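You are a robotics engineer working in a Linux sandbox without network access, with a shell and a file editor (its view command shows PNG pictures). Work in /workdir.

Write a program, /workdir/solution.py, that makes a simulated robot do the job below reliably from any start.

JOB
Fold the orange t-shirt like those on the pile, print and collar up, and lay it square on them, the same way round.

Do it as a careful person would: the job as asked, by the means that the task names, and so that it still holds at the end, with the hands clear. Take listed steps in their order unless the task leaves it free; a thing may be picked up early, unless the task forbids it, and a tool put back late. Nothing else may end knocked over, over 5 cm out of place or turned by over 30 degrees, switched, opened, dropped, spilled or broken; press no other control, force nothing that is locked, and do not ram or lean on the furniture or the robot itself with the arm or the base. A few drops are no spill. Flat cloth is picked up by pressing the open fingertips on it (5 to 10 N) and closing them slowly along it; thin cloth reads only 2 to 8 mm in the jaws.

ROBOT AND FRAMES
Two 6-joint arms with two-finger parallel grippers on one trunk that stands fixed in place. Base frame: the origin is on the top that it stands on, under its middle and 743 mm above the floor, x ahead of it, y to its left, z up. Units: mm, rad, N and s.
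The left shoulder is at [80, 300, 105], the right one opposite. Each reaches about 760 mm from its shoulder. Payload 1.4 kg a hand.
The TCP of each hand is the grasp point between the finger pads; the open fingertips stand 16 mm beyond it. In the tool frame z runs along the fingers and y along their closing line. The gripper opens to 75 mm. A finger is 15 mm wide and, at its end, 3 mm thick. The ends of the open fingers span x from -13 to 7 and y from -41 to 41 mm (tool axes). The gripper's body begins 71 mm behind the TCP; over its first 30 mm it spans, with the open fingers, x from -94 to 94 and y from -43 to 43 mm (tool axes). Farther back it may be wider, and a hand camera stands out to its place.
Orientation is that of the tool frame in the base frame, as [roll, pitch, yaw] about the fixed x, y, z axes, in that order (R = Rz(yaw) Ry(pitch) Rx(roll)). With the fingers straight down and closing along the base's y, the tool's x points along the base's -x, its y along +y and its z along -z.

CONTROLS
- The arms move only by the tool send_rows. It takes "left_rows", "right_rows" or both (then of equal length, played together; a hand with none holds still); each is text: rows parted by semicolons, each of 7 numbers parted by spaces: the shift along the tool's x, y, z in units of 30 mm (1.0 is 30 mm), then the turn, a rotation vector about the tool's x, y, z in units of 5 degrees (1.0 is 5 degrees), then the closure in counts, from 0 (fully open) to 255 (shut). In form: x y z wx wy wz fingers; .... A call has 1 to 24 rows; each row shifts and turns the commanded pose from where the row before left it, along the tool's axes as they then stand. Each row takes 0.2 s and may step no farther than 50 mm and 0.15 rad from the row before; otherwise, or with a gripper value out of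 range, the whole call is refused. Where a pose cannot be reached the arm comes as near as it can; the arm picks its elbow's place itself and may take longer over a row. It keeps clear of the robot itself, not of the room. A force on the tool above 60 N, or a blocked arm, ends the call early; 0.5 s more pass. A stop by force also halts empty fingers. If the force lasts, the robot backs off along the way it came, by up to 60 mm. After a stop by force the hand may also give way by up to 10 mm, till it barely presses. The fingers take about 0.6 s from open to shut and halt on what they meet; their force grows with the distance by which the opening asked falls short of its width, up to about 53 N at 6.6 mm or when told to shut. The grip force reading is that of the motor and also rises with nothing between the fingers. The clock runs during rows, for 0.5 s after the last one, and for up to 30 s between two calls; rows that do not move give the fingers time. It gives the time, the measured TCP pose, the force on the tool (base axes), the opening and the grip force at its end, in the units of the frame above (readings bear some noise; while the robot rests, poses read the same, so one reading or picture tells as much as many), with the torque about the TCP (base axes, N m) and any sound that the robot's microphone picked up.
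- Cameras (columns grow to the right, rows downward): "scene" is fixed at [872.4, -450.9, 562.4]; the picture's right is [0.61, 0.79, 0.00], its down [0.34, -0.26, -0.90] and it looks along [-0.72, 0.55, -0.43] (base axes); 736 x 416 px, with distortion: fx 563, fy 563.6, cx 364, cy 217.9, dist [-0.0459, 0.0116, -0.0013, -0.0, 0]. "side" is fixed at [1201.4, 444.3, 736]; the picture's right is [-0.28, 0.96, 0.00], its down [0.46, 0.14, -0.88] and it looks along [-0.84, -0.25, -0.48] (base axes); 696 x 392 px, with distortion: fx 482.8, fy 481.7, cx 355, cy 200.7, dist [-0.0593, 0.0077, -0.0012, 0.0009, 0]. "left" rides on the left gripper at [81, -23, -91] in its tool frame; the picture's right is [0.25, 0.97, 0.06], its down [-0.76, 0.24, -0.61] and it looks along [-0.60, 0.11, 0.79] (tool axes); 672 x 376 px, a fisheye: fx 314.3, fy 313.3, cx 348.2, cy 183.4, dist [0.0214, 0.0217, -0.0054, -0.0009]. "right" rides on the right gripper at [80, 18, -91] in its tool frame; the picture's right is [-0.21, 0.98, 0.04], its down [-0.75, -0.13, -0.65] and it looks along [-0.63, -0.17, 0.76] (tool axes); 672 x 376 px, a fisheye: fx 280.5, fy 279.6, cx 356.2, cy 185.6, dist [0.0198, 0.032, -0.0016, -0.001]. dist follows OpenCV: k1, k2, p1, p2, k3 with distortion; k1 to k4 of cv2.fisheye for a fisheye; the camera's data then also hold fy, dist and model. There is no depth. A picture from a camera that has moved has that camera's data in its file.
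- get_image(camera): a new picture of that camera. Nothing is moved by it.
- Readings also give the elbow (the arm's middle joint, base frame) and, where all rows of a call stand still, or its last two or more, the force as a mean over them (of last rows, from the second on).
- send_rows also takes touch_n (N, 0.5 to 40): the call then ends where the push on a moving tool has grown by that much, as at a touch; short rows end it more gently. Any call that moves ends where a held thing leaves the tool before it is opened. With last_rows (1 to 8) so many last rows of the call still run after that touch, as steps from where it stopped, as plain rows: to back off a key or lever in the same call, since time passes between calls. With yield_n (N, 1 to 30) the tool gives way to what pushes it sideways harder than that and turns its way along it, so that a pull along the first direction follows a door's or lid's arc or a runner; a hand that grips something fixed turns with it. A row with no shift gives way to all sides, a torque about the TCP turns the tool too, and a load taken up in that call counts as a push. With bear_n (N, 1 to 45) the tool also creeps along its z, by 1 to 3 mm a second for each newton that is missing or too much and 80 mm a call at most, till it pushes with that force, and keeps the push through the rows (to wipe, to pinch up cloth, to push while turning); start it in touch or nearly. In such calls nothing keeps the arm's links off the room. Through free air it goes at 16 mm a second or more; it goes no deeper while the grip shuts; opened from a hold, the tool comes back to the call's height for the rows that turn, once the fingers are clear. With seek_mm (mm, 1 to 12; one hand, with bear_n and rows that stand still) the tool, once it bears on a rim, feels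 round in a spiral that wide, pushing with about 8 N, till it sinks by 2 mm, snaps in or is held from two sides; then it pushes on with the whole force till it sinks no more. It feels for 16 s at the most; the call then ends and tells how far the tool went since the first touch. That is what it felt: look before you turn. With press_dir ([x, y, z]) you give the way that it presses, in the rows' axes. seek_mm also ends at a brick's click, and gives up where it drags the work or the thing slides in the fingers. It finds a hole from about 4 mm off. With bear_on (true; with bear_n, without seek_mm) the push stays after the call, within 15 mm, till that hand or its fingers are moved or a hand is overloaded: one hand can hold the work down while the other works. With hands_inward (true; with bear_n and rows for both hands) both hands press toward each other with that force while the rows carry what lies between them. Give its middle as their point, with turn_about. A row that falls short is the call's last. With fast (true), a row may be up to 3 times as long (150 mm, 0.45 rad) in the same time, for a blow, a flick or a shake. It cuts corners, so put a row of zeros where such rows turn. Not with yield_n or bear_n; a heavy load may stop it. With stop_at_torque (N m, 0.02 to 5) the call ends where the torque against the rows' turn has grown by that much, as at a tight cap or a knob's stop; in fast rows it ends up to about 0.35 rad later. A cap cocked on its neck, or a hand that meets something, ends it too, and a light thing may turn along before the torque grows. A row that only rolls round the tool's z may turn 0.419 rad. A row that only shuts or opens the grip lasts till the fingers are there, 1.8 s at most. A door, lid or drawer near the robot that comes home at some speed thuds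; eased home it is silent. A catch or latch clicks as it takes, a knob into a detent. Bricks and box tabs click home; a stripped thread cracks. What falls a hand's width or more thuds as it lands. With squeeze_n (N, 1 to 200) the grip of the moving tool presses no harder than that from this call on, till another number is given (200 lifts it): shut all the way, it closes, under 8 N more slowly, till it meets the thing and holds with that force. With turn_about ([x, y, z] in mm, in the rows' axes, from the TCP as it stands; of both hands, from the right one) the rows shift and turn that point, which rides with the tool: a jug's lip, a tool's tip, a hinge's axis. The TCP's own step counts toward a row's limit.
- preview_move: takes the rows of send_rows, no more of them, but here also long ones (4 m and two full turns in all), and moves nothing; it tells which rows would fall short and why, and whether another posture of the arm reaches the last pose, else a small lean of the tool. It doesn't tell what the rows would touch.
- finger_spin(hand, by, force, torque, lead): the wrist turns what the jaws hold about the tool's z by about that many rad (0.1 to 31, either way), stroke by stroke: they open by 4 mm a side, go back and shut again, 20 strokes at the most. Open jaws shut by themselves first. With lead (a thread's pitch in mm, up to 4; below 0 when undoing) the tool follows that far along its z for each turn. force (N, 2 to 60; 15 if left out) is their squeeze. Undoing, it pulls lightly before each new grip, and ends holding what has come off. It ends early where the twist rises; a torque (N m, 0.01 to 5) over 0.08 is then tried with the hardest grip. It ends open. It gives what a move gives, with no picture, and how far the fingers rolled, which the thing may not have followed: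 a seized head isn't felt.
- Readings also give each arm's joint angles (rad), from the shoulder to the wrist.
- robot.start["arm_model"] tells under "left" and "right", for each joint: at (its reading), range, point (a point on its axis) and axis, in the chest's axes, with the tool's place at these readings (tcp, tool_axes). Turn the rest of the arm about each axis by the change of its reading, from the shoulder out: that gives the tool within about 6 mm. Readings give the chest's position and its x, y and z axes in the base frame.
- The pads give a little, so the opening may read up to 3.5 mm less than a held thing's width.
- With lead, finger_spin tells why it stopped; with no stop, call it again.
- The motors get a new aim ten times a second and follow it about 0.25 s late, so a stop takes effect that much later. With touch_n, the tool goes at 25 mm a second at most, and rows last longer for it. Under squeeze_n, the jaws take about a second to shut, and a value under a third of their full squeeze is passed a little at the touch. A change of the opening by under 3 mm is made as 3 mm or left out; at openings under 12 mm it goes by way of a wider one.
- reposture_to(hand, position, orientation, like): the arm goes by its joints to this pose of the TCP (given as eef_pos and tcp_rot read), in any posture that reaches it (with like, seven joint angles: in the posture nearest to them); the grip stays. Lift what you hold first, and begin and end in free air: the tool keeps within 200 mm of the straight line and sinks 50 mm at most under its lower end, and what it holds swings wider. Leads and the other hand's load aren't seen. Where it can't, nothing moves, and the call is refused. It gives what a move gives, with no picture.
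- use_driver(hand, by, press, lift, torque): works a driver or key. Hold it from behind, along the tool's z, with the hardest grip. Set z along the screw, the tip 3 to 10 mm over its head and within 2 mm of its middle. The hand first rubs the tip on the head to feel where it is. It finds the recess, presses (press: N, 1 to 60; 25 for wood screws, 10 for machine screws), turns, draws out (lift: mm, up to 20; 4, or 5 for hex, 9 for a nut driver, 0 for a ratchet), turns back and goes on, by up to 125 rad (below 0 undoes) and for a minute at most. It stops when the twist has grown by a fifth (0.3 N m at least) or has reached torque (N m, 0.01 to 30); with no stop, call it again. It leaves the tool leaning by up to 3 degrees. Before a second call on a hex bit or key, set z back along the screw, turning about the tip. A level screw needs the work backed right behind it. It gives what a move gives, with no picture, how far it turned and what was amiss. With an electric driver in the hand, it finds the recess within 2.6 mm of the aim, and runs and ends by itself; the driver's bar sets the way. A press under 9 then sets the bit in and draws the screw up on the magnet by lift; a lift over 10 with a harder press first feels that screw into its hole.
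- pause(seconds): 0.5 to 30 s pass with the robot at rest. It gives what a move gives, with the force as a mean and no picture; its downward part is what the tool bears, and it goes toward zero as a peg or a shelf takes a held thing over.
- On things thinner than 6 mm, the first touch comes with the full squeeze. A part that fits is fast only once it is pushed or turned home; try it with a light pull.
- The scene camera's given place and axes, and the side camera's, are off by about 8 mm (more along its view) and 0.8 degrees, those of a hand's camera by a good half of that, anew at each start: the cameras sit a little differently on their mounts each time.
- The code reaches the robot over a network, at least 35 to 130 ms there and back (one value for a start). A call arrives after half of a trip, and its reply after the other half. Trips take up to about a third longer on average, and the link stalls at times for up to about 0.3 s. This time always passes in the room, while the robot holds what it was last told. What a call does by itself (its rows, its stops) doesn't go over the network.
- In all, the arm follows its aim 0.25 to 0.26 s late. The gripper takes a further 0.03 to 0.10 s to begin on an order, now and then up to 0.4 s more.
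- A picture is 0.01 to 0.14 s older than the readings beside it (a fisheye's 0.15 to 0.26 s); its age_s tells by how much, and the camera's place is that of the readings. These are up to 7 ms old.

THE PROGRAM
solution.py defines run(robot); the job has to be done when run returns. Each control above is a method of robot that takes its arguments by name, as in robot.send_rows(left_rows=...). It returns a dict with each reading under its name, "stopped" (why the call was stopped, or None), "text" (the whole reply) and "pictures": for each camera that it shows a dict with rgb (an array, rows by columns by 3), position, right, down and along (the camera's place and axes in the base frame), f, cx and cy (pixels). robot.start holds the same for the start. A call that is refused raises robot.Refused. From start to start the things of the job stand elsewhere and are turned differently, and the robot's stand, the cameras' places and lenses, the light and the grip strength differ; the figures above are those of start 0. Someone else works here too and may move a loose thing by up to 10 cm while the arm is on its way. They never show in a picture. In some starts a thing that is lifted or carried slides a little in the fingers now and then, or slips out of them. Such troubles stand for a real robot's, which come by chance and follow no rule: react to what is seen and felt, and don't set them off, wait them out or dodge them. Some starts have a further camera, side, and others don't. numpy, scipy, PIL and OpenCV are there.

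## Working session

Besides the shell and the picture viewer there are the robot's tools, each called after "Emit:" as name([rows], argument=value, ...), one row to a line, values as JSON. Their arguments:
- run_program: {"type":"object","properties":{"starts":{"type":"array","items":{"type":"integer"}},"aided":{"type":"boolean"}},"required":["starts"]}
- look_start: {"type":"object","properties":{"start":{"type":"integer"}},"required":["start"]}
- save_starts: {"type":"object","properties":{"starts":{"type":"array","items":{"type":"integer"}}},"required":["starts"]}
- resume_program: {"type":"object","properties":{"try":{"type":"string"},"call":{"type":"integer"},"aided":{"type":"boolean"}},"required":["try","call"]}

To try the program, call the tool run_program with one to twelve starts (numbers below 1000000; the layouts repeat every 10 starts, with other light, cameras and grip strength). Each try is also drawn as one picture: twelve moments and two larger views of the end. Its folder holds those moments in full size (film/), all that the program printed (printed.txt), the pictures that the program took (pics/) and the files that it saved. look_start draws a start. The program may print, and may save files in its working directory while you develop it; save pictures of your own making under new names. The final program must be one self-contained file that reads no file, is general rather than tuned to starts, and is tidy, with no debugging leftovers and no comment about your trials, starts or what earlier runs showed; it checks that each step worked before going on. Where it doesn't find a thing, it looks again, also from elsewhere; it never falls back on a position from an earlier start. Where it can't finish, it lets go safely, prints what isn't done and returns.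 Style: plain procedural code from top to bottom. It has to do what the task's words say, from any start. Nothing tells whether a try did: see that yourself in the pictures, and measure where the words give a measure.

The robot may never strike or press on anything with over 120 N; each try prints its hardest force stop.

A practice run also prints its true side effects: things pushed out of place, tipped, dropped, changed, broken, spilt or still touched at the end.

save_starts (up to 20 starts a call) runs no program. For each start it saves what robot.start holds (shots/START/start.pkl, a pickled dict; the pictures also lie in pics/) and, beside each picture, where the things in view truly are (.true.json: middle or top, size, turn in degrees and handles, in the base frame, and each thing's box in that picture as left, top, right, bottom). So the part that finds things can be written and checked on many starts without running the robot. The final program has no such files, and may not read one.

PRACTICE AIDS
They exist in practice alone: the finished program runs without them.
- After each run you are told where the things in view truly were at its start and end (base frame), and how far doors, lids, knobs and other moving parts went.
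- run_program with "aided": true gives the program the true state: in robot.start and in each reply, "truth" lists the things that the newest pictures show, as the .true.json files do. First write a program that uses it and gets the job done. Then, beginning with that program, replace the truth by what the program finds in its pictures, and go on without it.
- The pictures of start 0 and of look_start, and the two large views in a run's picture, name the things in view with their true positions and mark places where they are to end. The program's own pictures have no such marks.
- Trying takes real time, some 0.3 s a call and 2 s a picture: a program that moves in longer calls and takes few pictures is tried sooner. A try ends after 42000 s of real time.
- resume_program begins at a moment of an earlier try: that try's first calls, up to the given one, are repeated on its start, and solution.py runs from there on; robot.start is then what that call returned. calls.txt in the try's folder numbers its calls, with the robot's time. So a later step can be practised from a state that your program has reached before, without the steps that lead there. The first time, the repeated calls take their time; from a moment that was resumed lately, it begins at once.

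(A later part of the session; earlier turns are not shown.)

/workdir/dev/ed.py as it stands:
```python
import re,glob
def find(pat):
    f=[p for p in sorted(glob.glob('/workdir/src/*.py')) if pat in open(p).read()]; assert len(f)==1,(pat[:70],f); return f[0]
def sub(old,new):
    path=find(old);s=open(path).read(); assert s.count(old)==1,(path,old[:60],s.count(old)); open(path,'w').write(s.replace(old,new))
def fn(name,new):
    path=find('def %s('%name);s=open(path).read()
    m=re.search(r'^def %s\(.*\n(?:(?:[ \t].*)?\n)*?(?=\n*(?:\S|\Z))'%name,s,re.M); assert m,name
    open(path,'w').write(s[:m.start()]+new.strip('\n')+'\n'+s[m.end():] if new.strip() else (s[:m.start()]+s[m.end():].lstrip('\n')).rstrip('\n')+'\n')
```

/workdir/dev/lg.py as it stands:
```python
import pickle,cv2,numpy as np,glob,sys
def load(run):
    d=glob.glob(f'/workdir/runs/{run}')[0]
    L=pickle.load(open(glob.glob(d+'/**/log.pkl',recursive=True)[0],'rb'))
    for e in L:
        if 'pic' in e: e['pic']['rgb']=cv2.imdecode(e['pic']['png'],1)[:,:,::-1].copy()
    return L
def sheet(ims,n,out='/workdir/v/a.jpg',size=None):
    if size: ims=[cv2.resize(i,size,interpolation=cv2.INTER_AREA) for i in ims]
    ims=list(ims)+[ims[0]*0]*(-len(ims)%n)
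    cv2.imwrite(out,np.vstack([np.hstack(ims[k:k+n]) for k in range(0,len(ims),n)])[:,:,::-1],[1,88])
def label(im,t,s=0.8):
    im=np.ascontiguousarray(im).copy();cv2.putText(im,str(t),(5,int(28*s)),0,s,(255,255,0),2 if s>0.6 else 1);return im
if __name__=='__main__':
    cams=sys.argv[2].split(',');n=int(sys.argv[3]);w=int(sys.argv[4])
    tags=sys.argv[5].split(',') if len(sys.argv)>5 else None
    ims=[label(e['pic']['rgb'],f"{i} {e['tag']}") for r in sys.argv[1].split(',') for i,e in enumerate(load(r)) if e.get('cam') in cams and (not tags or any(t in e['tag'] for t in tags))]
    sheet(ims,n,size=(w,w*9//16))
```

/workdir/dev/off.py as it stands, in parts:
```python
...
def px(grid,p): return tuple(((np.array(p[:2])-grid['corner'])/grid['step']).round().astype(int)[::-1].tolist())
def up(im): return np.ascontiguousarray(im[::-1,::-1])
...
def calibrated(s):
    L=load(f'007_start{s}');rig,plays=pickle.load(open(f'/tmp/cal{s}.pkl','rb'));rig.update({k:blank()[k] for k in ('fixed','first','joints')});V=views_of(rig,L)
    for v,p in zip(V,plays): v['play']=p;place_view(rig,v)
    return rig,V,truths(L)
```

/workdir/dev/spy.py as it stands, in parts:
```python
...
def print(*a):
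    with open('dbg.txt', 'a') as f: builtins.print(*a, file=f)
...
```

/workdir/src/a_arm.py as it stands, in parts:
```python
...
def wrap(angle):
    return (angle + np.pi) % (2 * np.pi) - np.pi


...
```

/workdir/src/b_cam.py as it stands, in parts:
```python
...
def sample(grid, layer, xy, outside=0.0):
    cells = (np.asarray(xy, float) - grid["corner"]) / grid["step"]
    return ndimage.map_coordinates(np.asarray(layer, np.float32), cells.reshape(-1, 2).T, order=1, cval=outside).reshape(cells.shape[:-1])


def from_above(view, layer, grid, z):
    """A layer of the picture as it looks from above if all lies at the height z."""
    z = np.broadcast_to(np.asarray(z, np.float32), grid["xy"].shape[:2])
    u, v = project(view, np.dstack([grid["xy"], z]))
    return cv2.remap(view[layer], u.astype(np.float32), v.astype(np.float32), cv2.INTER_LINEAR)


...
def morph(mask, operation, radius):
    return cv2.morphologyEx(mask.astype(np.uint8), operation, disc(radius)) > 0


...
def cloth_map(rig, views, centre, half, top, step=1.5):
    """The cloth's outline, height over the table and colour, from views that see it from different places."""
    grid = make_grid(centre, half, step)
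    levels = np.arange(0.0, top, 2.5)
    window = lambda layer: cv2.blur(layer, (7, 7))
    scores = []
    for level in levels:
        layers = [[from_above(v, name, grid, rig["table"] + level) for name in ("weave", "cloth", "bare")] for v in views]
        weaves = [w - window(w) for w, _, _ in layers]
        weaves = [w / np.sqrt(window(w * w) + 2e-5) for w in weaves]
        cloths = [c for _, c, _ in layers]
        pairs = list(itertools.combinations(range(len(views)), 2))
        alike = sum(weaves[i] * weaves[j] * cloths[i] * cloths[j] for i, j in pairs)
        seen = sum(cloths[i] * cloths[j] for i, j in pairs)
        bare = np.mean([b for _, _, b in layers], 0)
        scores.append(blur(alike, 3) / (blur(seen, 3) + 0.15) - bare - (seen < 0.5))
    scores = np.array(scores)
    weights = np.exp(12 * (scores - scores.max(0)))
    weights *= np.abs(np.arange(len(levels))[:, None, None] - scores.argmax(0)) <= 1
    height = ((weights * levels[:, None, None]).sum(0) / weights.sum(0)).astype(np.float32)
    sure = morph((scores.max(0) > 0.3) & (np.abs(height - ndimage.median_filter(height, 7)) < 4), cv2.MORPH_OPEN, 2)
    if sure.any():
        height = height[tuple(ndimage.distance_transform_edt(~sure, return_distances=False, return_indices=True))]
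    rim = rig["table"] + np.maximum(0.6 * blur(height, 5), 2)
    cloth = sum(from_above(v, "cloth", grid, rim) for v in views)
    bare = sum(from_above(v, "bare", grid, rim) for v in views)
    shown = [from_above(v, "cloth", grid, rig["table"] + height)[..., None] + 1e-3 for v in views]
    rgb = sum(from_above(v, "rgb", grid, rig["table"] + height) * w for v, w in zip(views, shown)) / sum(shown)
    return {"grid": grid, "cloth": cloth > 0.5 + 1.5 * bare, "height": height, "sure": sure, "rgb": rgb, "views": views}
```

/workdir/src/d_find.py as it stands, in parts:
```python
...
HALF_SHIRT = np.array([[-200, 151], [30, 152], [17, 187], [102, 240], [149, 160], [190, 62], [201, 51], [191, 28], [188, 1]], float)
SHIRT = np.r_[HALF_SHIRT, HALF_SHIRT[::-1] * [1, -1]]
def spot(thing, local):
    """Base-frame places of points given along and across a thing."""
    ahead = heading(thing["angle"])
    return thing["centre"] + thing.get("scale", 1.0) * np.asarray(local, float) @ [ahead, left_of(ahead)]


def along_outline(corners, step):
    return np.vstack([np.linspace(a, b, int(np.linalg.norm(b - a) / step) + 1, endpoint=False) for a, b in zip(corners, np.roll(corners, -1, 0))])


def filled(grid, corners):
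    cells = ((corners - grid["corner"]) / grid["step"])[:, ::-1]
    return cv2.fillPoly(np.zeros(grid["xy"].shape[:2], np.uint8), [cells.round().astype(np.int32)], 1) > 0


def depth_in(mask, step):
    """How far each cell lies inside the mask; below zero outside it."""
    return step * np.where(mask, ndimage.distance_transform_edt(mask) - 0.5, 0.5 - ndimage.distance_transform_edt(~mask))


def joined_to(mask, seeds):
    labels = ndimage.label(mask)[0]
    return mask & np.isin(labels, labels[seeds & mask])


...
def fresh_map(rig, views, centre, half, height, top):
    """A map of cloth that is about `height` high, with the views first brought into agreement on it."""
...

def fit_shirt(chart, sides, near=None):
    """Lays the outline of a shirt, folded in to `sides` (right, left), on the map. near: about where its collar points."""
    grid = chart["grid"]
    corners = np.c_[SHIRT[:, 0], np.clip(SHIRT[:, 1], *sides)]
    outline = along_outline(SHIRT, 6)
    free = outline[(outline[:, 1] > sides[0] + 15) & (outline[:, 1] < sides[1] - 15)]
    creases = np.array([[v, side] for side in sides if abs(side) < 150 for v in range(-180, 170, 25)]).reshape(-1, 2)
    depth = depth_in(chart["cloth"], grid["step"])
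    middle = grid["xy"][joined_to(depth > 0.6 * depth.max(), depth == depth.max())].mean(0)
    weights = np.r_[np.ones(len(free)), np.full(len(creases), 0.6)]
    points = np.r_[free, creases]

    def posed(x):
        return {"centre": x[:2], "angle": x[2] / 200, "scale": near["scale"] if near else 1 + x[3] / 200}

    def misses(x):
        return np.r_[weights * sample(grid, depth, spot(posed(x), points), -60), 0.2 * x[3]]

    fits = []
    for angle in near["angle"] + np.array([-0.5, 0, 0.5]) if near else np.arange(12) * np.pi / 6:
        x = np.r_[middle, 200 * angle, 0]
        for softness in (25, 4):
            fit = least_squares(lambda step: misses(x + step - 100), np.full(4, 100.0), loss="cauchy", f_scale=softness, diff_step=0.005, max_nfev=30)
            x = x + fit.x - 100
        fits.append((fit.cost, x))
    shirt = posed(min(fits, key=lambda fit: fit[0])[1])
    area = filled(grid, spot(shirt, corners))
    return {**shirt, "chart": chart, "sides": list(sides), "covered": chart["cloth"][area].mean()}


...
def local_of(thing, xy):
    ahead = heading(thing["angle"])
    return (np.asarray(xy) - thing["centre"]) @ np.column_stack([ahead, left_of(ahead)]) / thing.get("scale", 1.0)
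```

View /workdir/v/a.jpg

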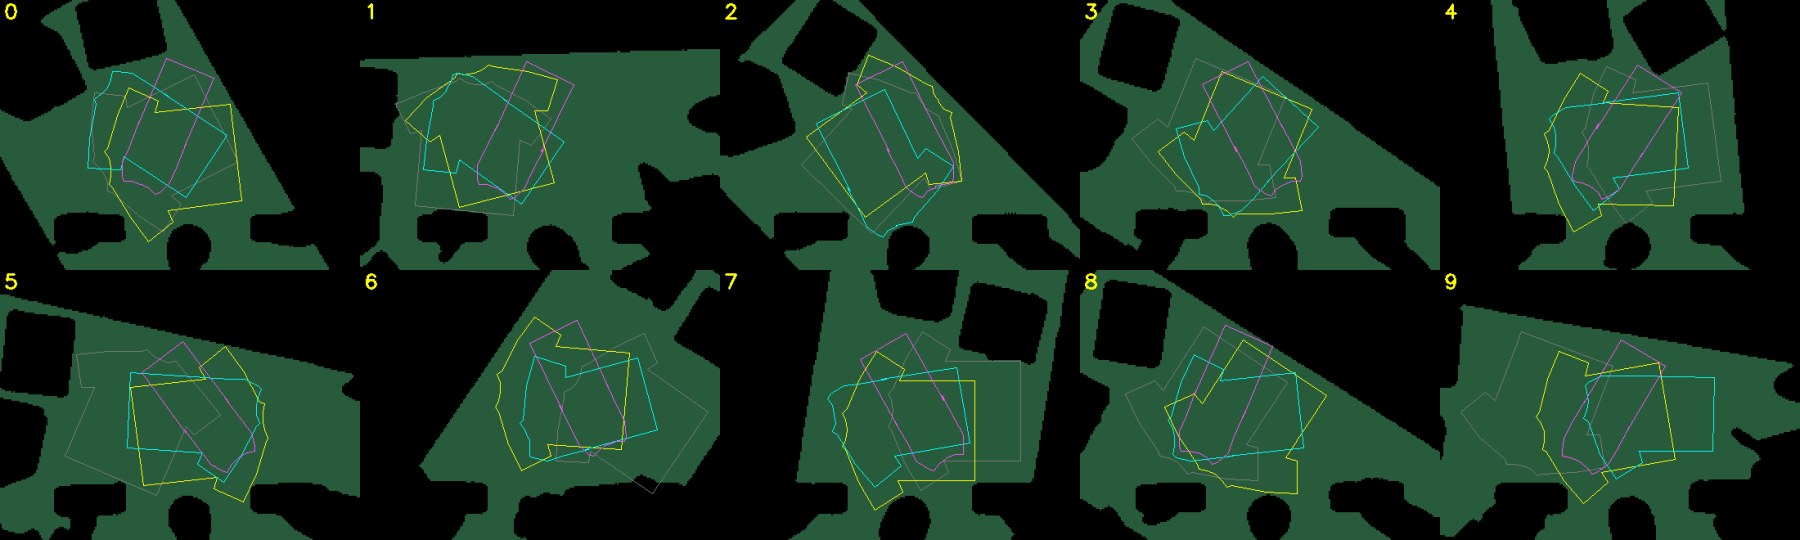

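```bash
cd /workdir/dev && python - <<'EOF'
from ed import *
fn('fit_shirt','''
def fit_outline(grid, depth, outline_of, x, extra=lambda x: []):
    """The values x, near the given ones, for which the points outline_of(x) lie best on the edge of a mask; and the misfit."""
    def misses(step):
        return np.r_[sample(grid, depth, outline_of(x + step - 100), -60), extra(x + step - 100)]

    for softness in (25, 4):
        fit = least_squares(misses, np.full(len(x), 100.0), loss="cauchy", f_scale=softness, diff_step=0.005, max_nfev=30)
        x = x + fit.x - 100
    return x, fit.cost


def fit_shirt(chart, sides, near=None):
    """Lays the outline of a shirt, folded in to `sides` (right, left), on the map. near: the shirt as it was last known."""
    grid = chart["grid"]
    rim = along_outline(SHIRT, 6)
    creases = np.array([[v, side] for side in sides if abs(side) < 150 for v in range(-180, 170, 40)]).reshape(-1, 2)
    points = np.r_[rim[(rim[:, 1] > sides[0] + 15) & (rim[:, 1] < sides[1] - 15)], creases]
    depth = depth_in(chart["cloth"], grid["step"])
    middle = grid["xy"][joined_to(depth > 0.6 * depth.max(), depth == depth.max())].mean(0)

    def posed(x):
        return {"centre": x[:2], "angle": x[2] / 200, "scale": near["scale"] if near else 1 + x[3] / 200}

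    angles = near["angle"] + np.array([-0.5, 0, 0.5]) if near else np.arange(12) * np.pi / 6
    fits = [fit_outline(grid, depth, lambda x: spot(posed(x), points), np.r_[middle, 200 * a, 0], lambda x: 0.2 * x[3]) for a in angles]
    shirt = posed(min(fits, key=lambda fit: fit[1])[0])
    outline = np.c_[SHIRT[:, 0], np.clip(SHIRT[:, 1], *sides)]
    return {**shirt, "chart": chart, "sides": list(sides), "outline": outline, "covered": chart["cloth"][filled(grid, spot(shirt, outline))].mean()}


def packet_outline(length, width):
    half = np.array([[-length / 2, width / 2], [length / 2 - 17, width / 2], *(HALF_SHIRT[-4:] + [length / 2 - 201, 0])])
    return np.r_[half, half[::-1] * [1, -1]]


def fit_packet(chart, lowest):
    """The folded shirt in the map that rises over `lowest`, or None. Its collar lies at the end that the print leaves free."""
    grid = chart["grid"]
    high = morph(chart["cloth"] & (chart["height"] > lowest), cv2.MORPH_CLOSE, 12)
    depth = depth_in(ndimage.binary_fill_holes(high), grid["step"])
    if depth.max() < 45:
        return None
    core = joined_to(depth > 30, depth == depth.max())
    body = ndimage.binary_fill_holes(morph(chart["cloth"], cv2.MORPH_CLOSE, 8)) & (depth_in(core, grid["step"]) > -60)
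    depth = depth_in(body, grid["step"])
    middle, ink = grid["xy"][body].mean(0), (chart["ink"] > 0.5) & (depth > 12)
    corners = len(packet_outline(1, 1))
    blend = np.array([np.eye(corners)[k] * t + np.eye(corners)[k - 1] * (1 - t) for k in range(corners)
                      for t in (np.linspace(0.15, 0.85, 16) if k in (0, 1, corners - 1) else [0.5])])

    def posed(x):
        return {"centre": x[:2], "angle": x[2] / 100, "scale": 1.0, "size": x[3:], "outline": packet_outline(*x[3:])}

    def misfit(fit):
        return fit[1] + (30 * local_of(posed(fit[0]), grid["xy"][ink].mean(0))[0] if ink.any() else 0)

    fits = [fit_outline(grid, depth, lambda x: spot(posed(x), blend @ posed(x)["outline"]), np.r_[middle, 100 * a, 195, 160])
            for a in np.arange(8) * np.pi / 4]
    packet = posed(min(fits, key=misfit)[0])
    beyond = (np.abs(local_of(packet, grid["xy"][morph(body, cv2.MORPH_OPEN, 3)])) - packet["size"] / 2).max()
    return {**packet, "chart": chart, "height": np.percentile(chart["height"][core], [50, 95]), "beyond": beyond, "print": ink.sum() * grid["step"] ** 2}
''')
sub('''    rgb = sum(from_above(v, "rgb", grid, rig["table"] + height) * w for v, w in zip(views, shown)) / sum(shown)
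    return {"grid": grid, "cloth": cloth > 0.5 + 1.5 * bare, "height": height, "sure": sure, "rgb": rgb, "views": views}''',
'''    rgb = sum(from_above(v, "rgb", grid, rig["table"] + height) * w for v, w in zip(views, shown)) / sum(shown)
    ink = sum(from_above(v, "ink", grid, rig["table"] + height) for v in views) / sum(shown)[..., 0]
    return {"grid": grid, "cloth": cloth > 0.5 + 1.5 * bare, "height": height, "sure": sure, "rgb": rgb, "ink": ink}''')
EOF
cat > t17.py <<'EOF'
from off import *
A=[];B=[]
for s in (10,11,12,13,14,15,17,18,19):
    rig,V,T=calibrated(s);W=[v for v in V if v['tag']=='pile'];t=T['folded club t-shirt'];c=np.array(t['centre'][:2]);t0=time.time()
    ch=fresh_map(rig,W,c+[10,-10],170,45,75);p=fit_packet(ch,25)
    print(s,'off',local_of(p,c),'ang %.1f'%np.degrees(wrap(p['angle'])),'board',T['shirt board']['yaw'],'size',p['size'],'h',p['height']+rig['table'],t['top_z'],'beyond %.0f print %.0f'%(p['beyond'],p['print']),local_of(p,np.array(t['corners'])[:,:2]).round().tolist(),'%.1fs'%(time.time()-t0))
    im=ch['rgb'].astype('u1');im[ch['ink']>.5]//=2;cv2.polylines(im,[np.array([px(ch['grid'],q) for q in spot(p,p['outline'])])],True,(0,255,255))
    A.append(np.vstack([label(up(im),s),up((cv2.applyColorMap(np.clip(ch['height']*255/75,0,255).astype('u1'),cv2.COLORMAP_TURBO)[:,:,::-1]*ch['cloth'][...,None]).astype('u1'))]))
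sheet(A,5)
EOF
python t17.py
```

```text
10 off [-2.87  2.75] ang 14.7 board 13.0 size [191.15 194.43] h [46.51 50.76] 48.0 beyond 11 print 1404 [[61.0, -98.0], [85.0, 76.0], [-82.0, 78.0], [-69.0, -96.0]] 0.6s
11 off [-3.72  5.15] ang 85.6 board 84.0 size [191.19 197.43] h [41.88 45.43] 46.0 beyond 29 print 1253 [[60.0, -95.0], [84.0, 78.0], [-83.0, 80.0], [-69.0, -94.0]] 0.5s
12 off [-4.15  9.5 ] ang 59.0 board 58.0 size [186.14 198.84] h [39.58 44.1 ] 42.0 beyond 36 print 1260 [[-70.0, -91.0], [60.0, -92.0], [83.0, 83.0], [-84.0, 85.0]] 0.5s
13 off [-1.82 14.24] ang 76.3 board 75.0 size [186.17 196.  ] h [44.09 47.27] 42.0 beyond 7 print 1354 [[-68.0, -84.0], [62.0, -86.0], [86.0, 87.0], [-81.0, 90.0]] 0.6s
14 off [-6.35 -2.28] ang 32.5 board 31.0 size [196.02 199.15] h [43.32 47.53] 48.0 beyond 7 print 1044 [[-73.0, -101.0], [57.0, -103.0], [81.0, 71.0], [-86.0, 73.0]] 0.5s
15 off [-9.9  -0.02] ang 85.1 board 83.0 size [186.57 197.59] h [40.23 44.73] 45.0 beyond 7 print 1130 [[-77.0, -98.0], [53.0, -101.0], [78.0, 72.0], [-63.0, 100.0]] 0.5s
17 off [0.49 4.38] ang 75.6 board -14.0 size [203.91 188.94] h [37.69 42.1 ] 43.0 beyond 24 print 1179 [[-98.0, -63.0], [78.0, -81.0], [73.0, 87.0], [-100.0, 67.0]] 0.6s
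18 off [-7.51  3.83] ang 82.0 board 81.0 size [184.74 198.13] h [43.73 48.37] 44.0 beyond 6 print 1030 [[-74.0, -94.0], [56.0, -96.0], [80.0, 78.0], [-87.0, 80.0]] 0.5s
19 off [-10.25   3.26] ang 86.8 board 85.0 size [191.67 201.26] h [39.55 45.53] 42.0 beyond 7 print 1215 [[-78.0, -95.0], [52.0, -97.0], [78.0, 75.0], [-89.0, 79.0]] 0.5s
```

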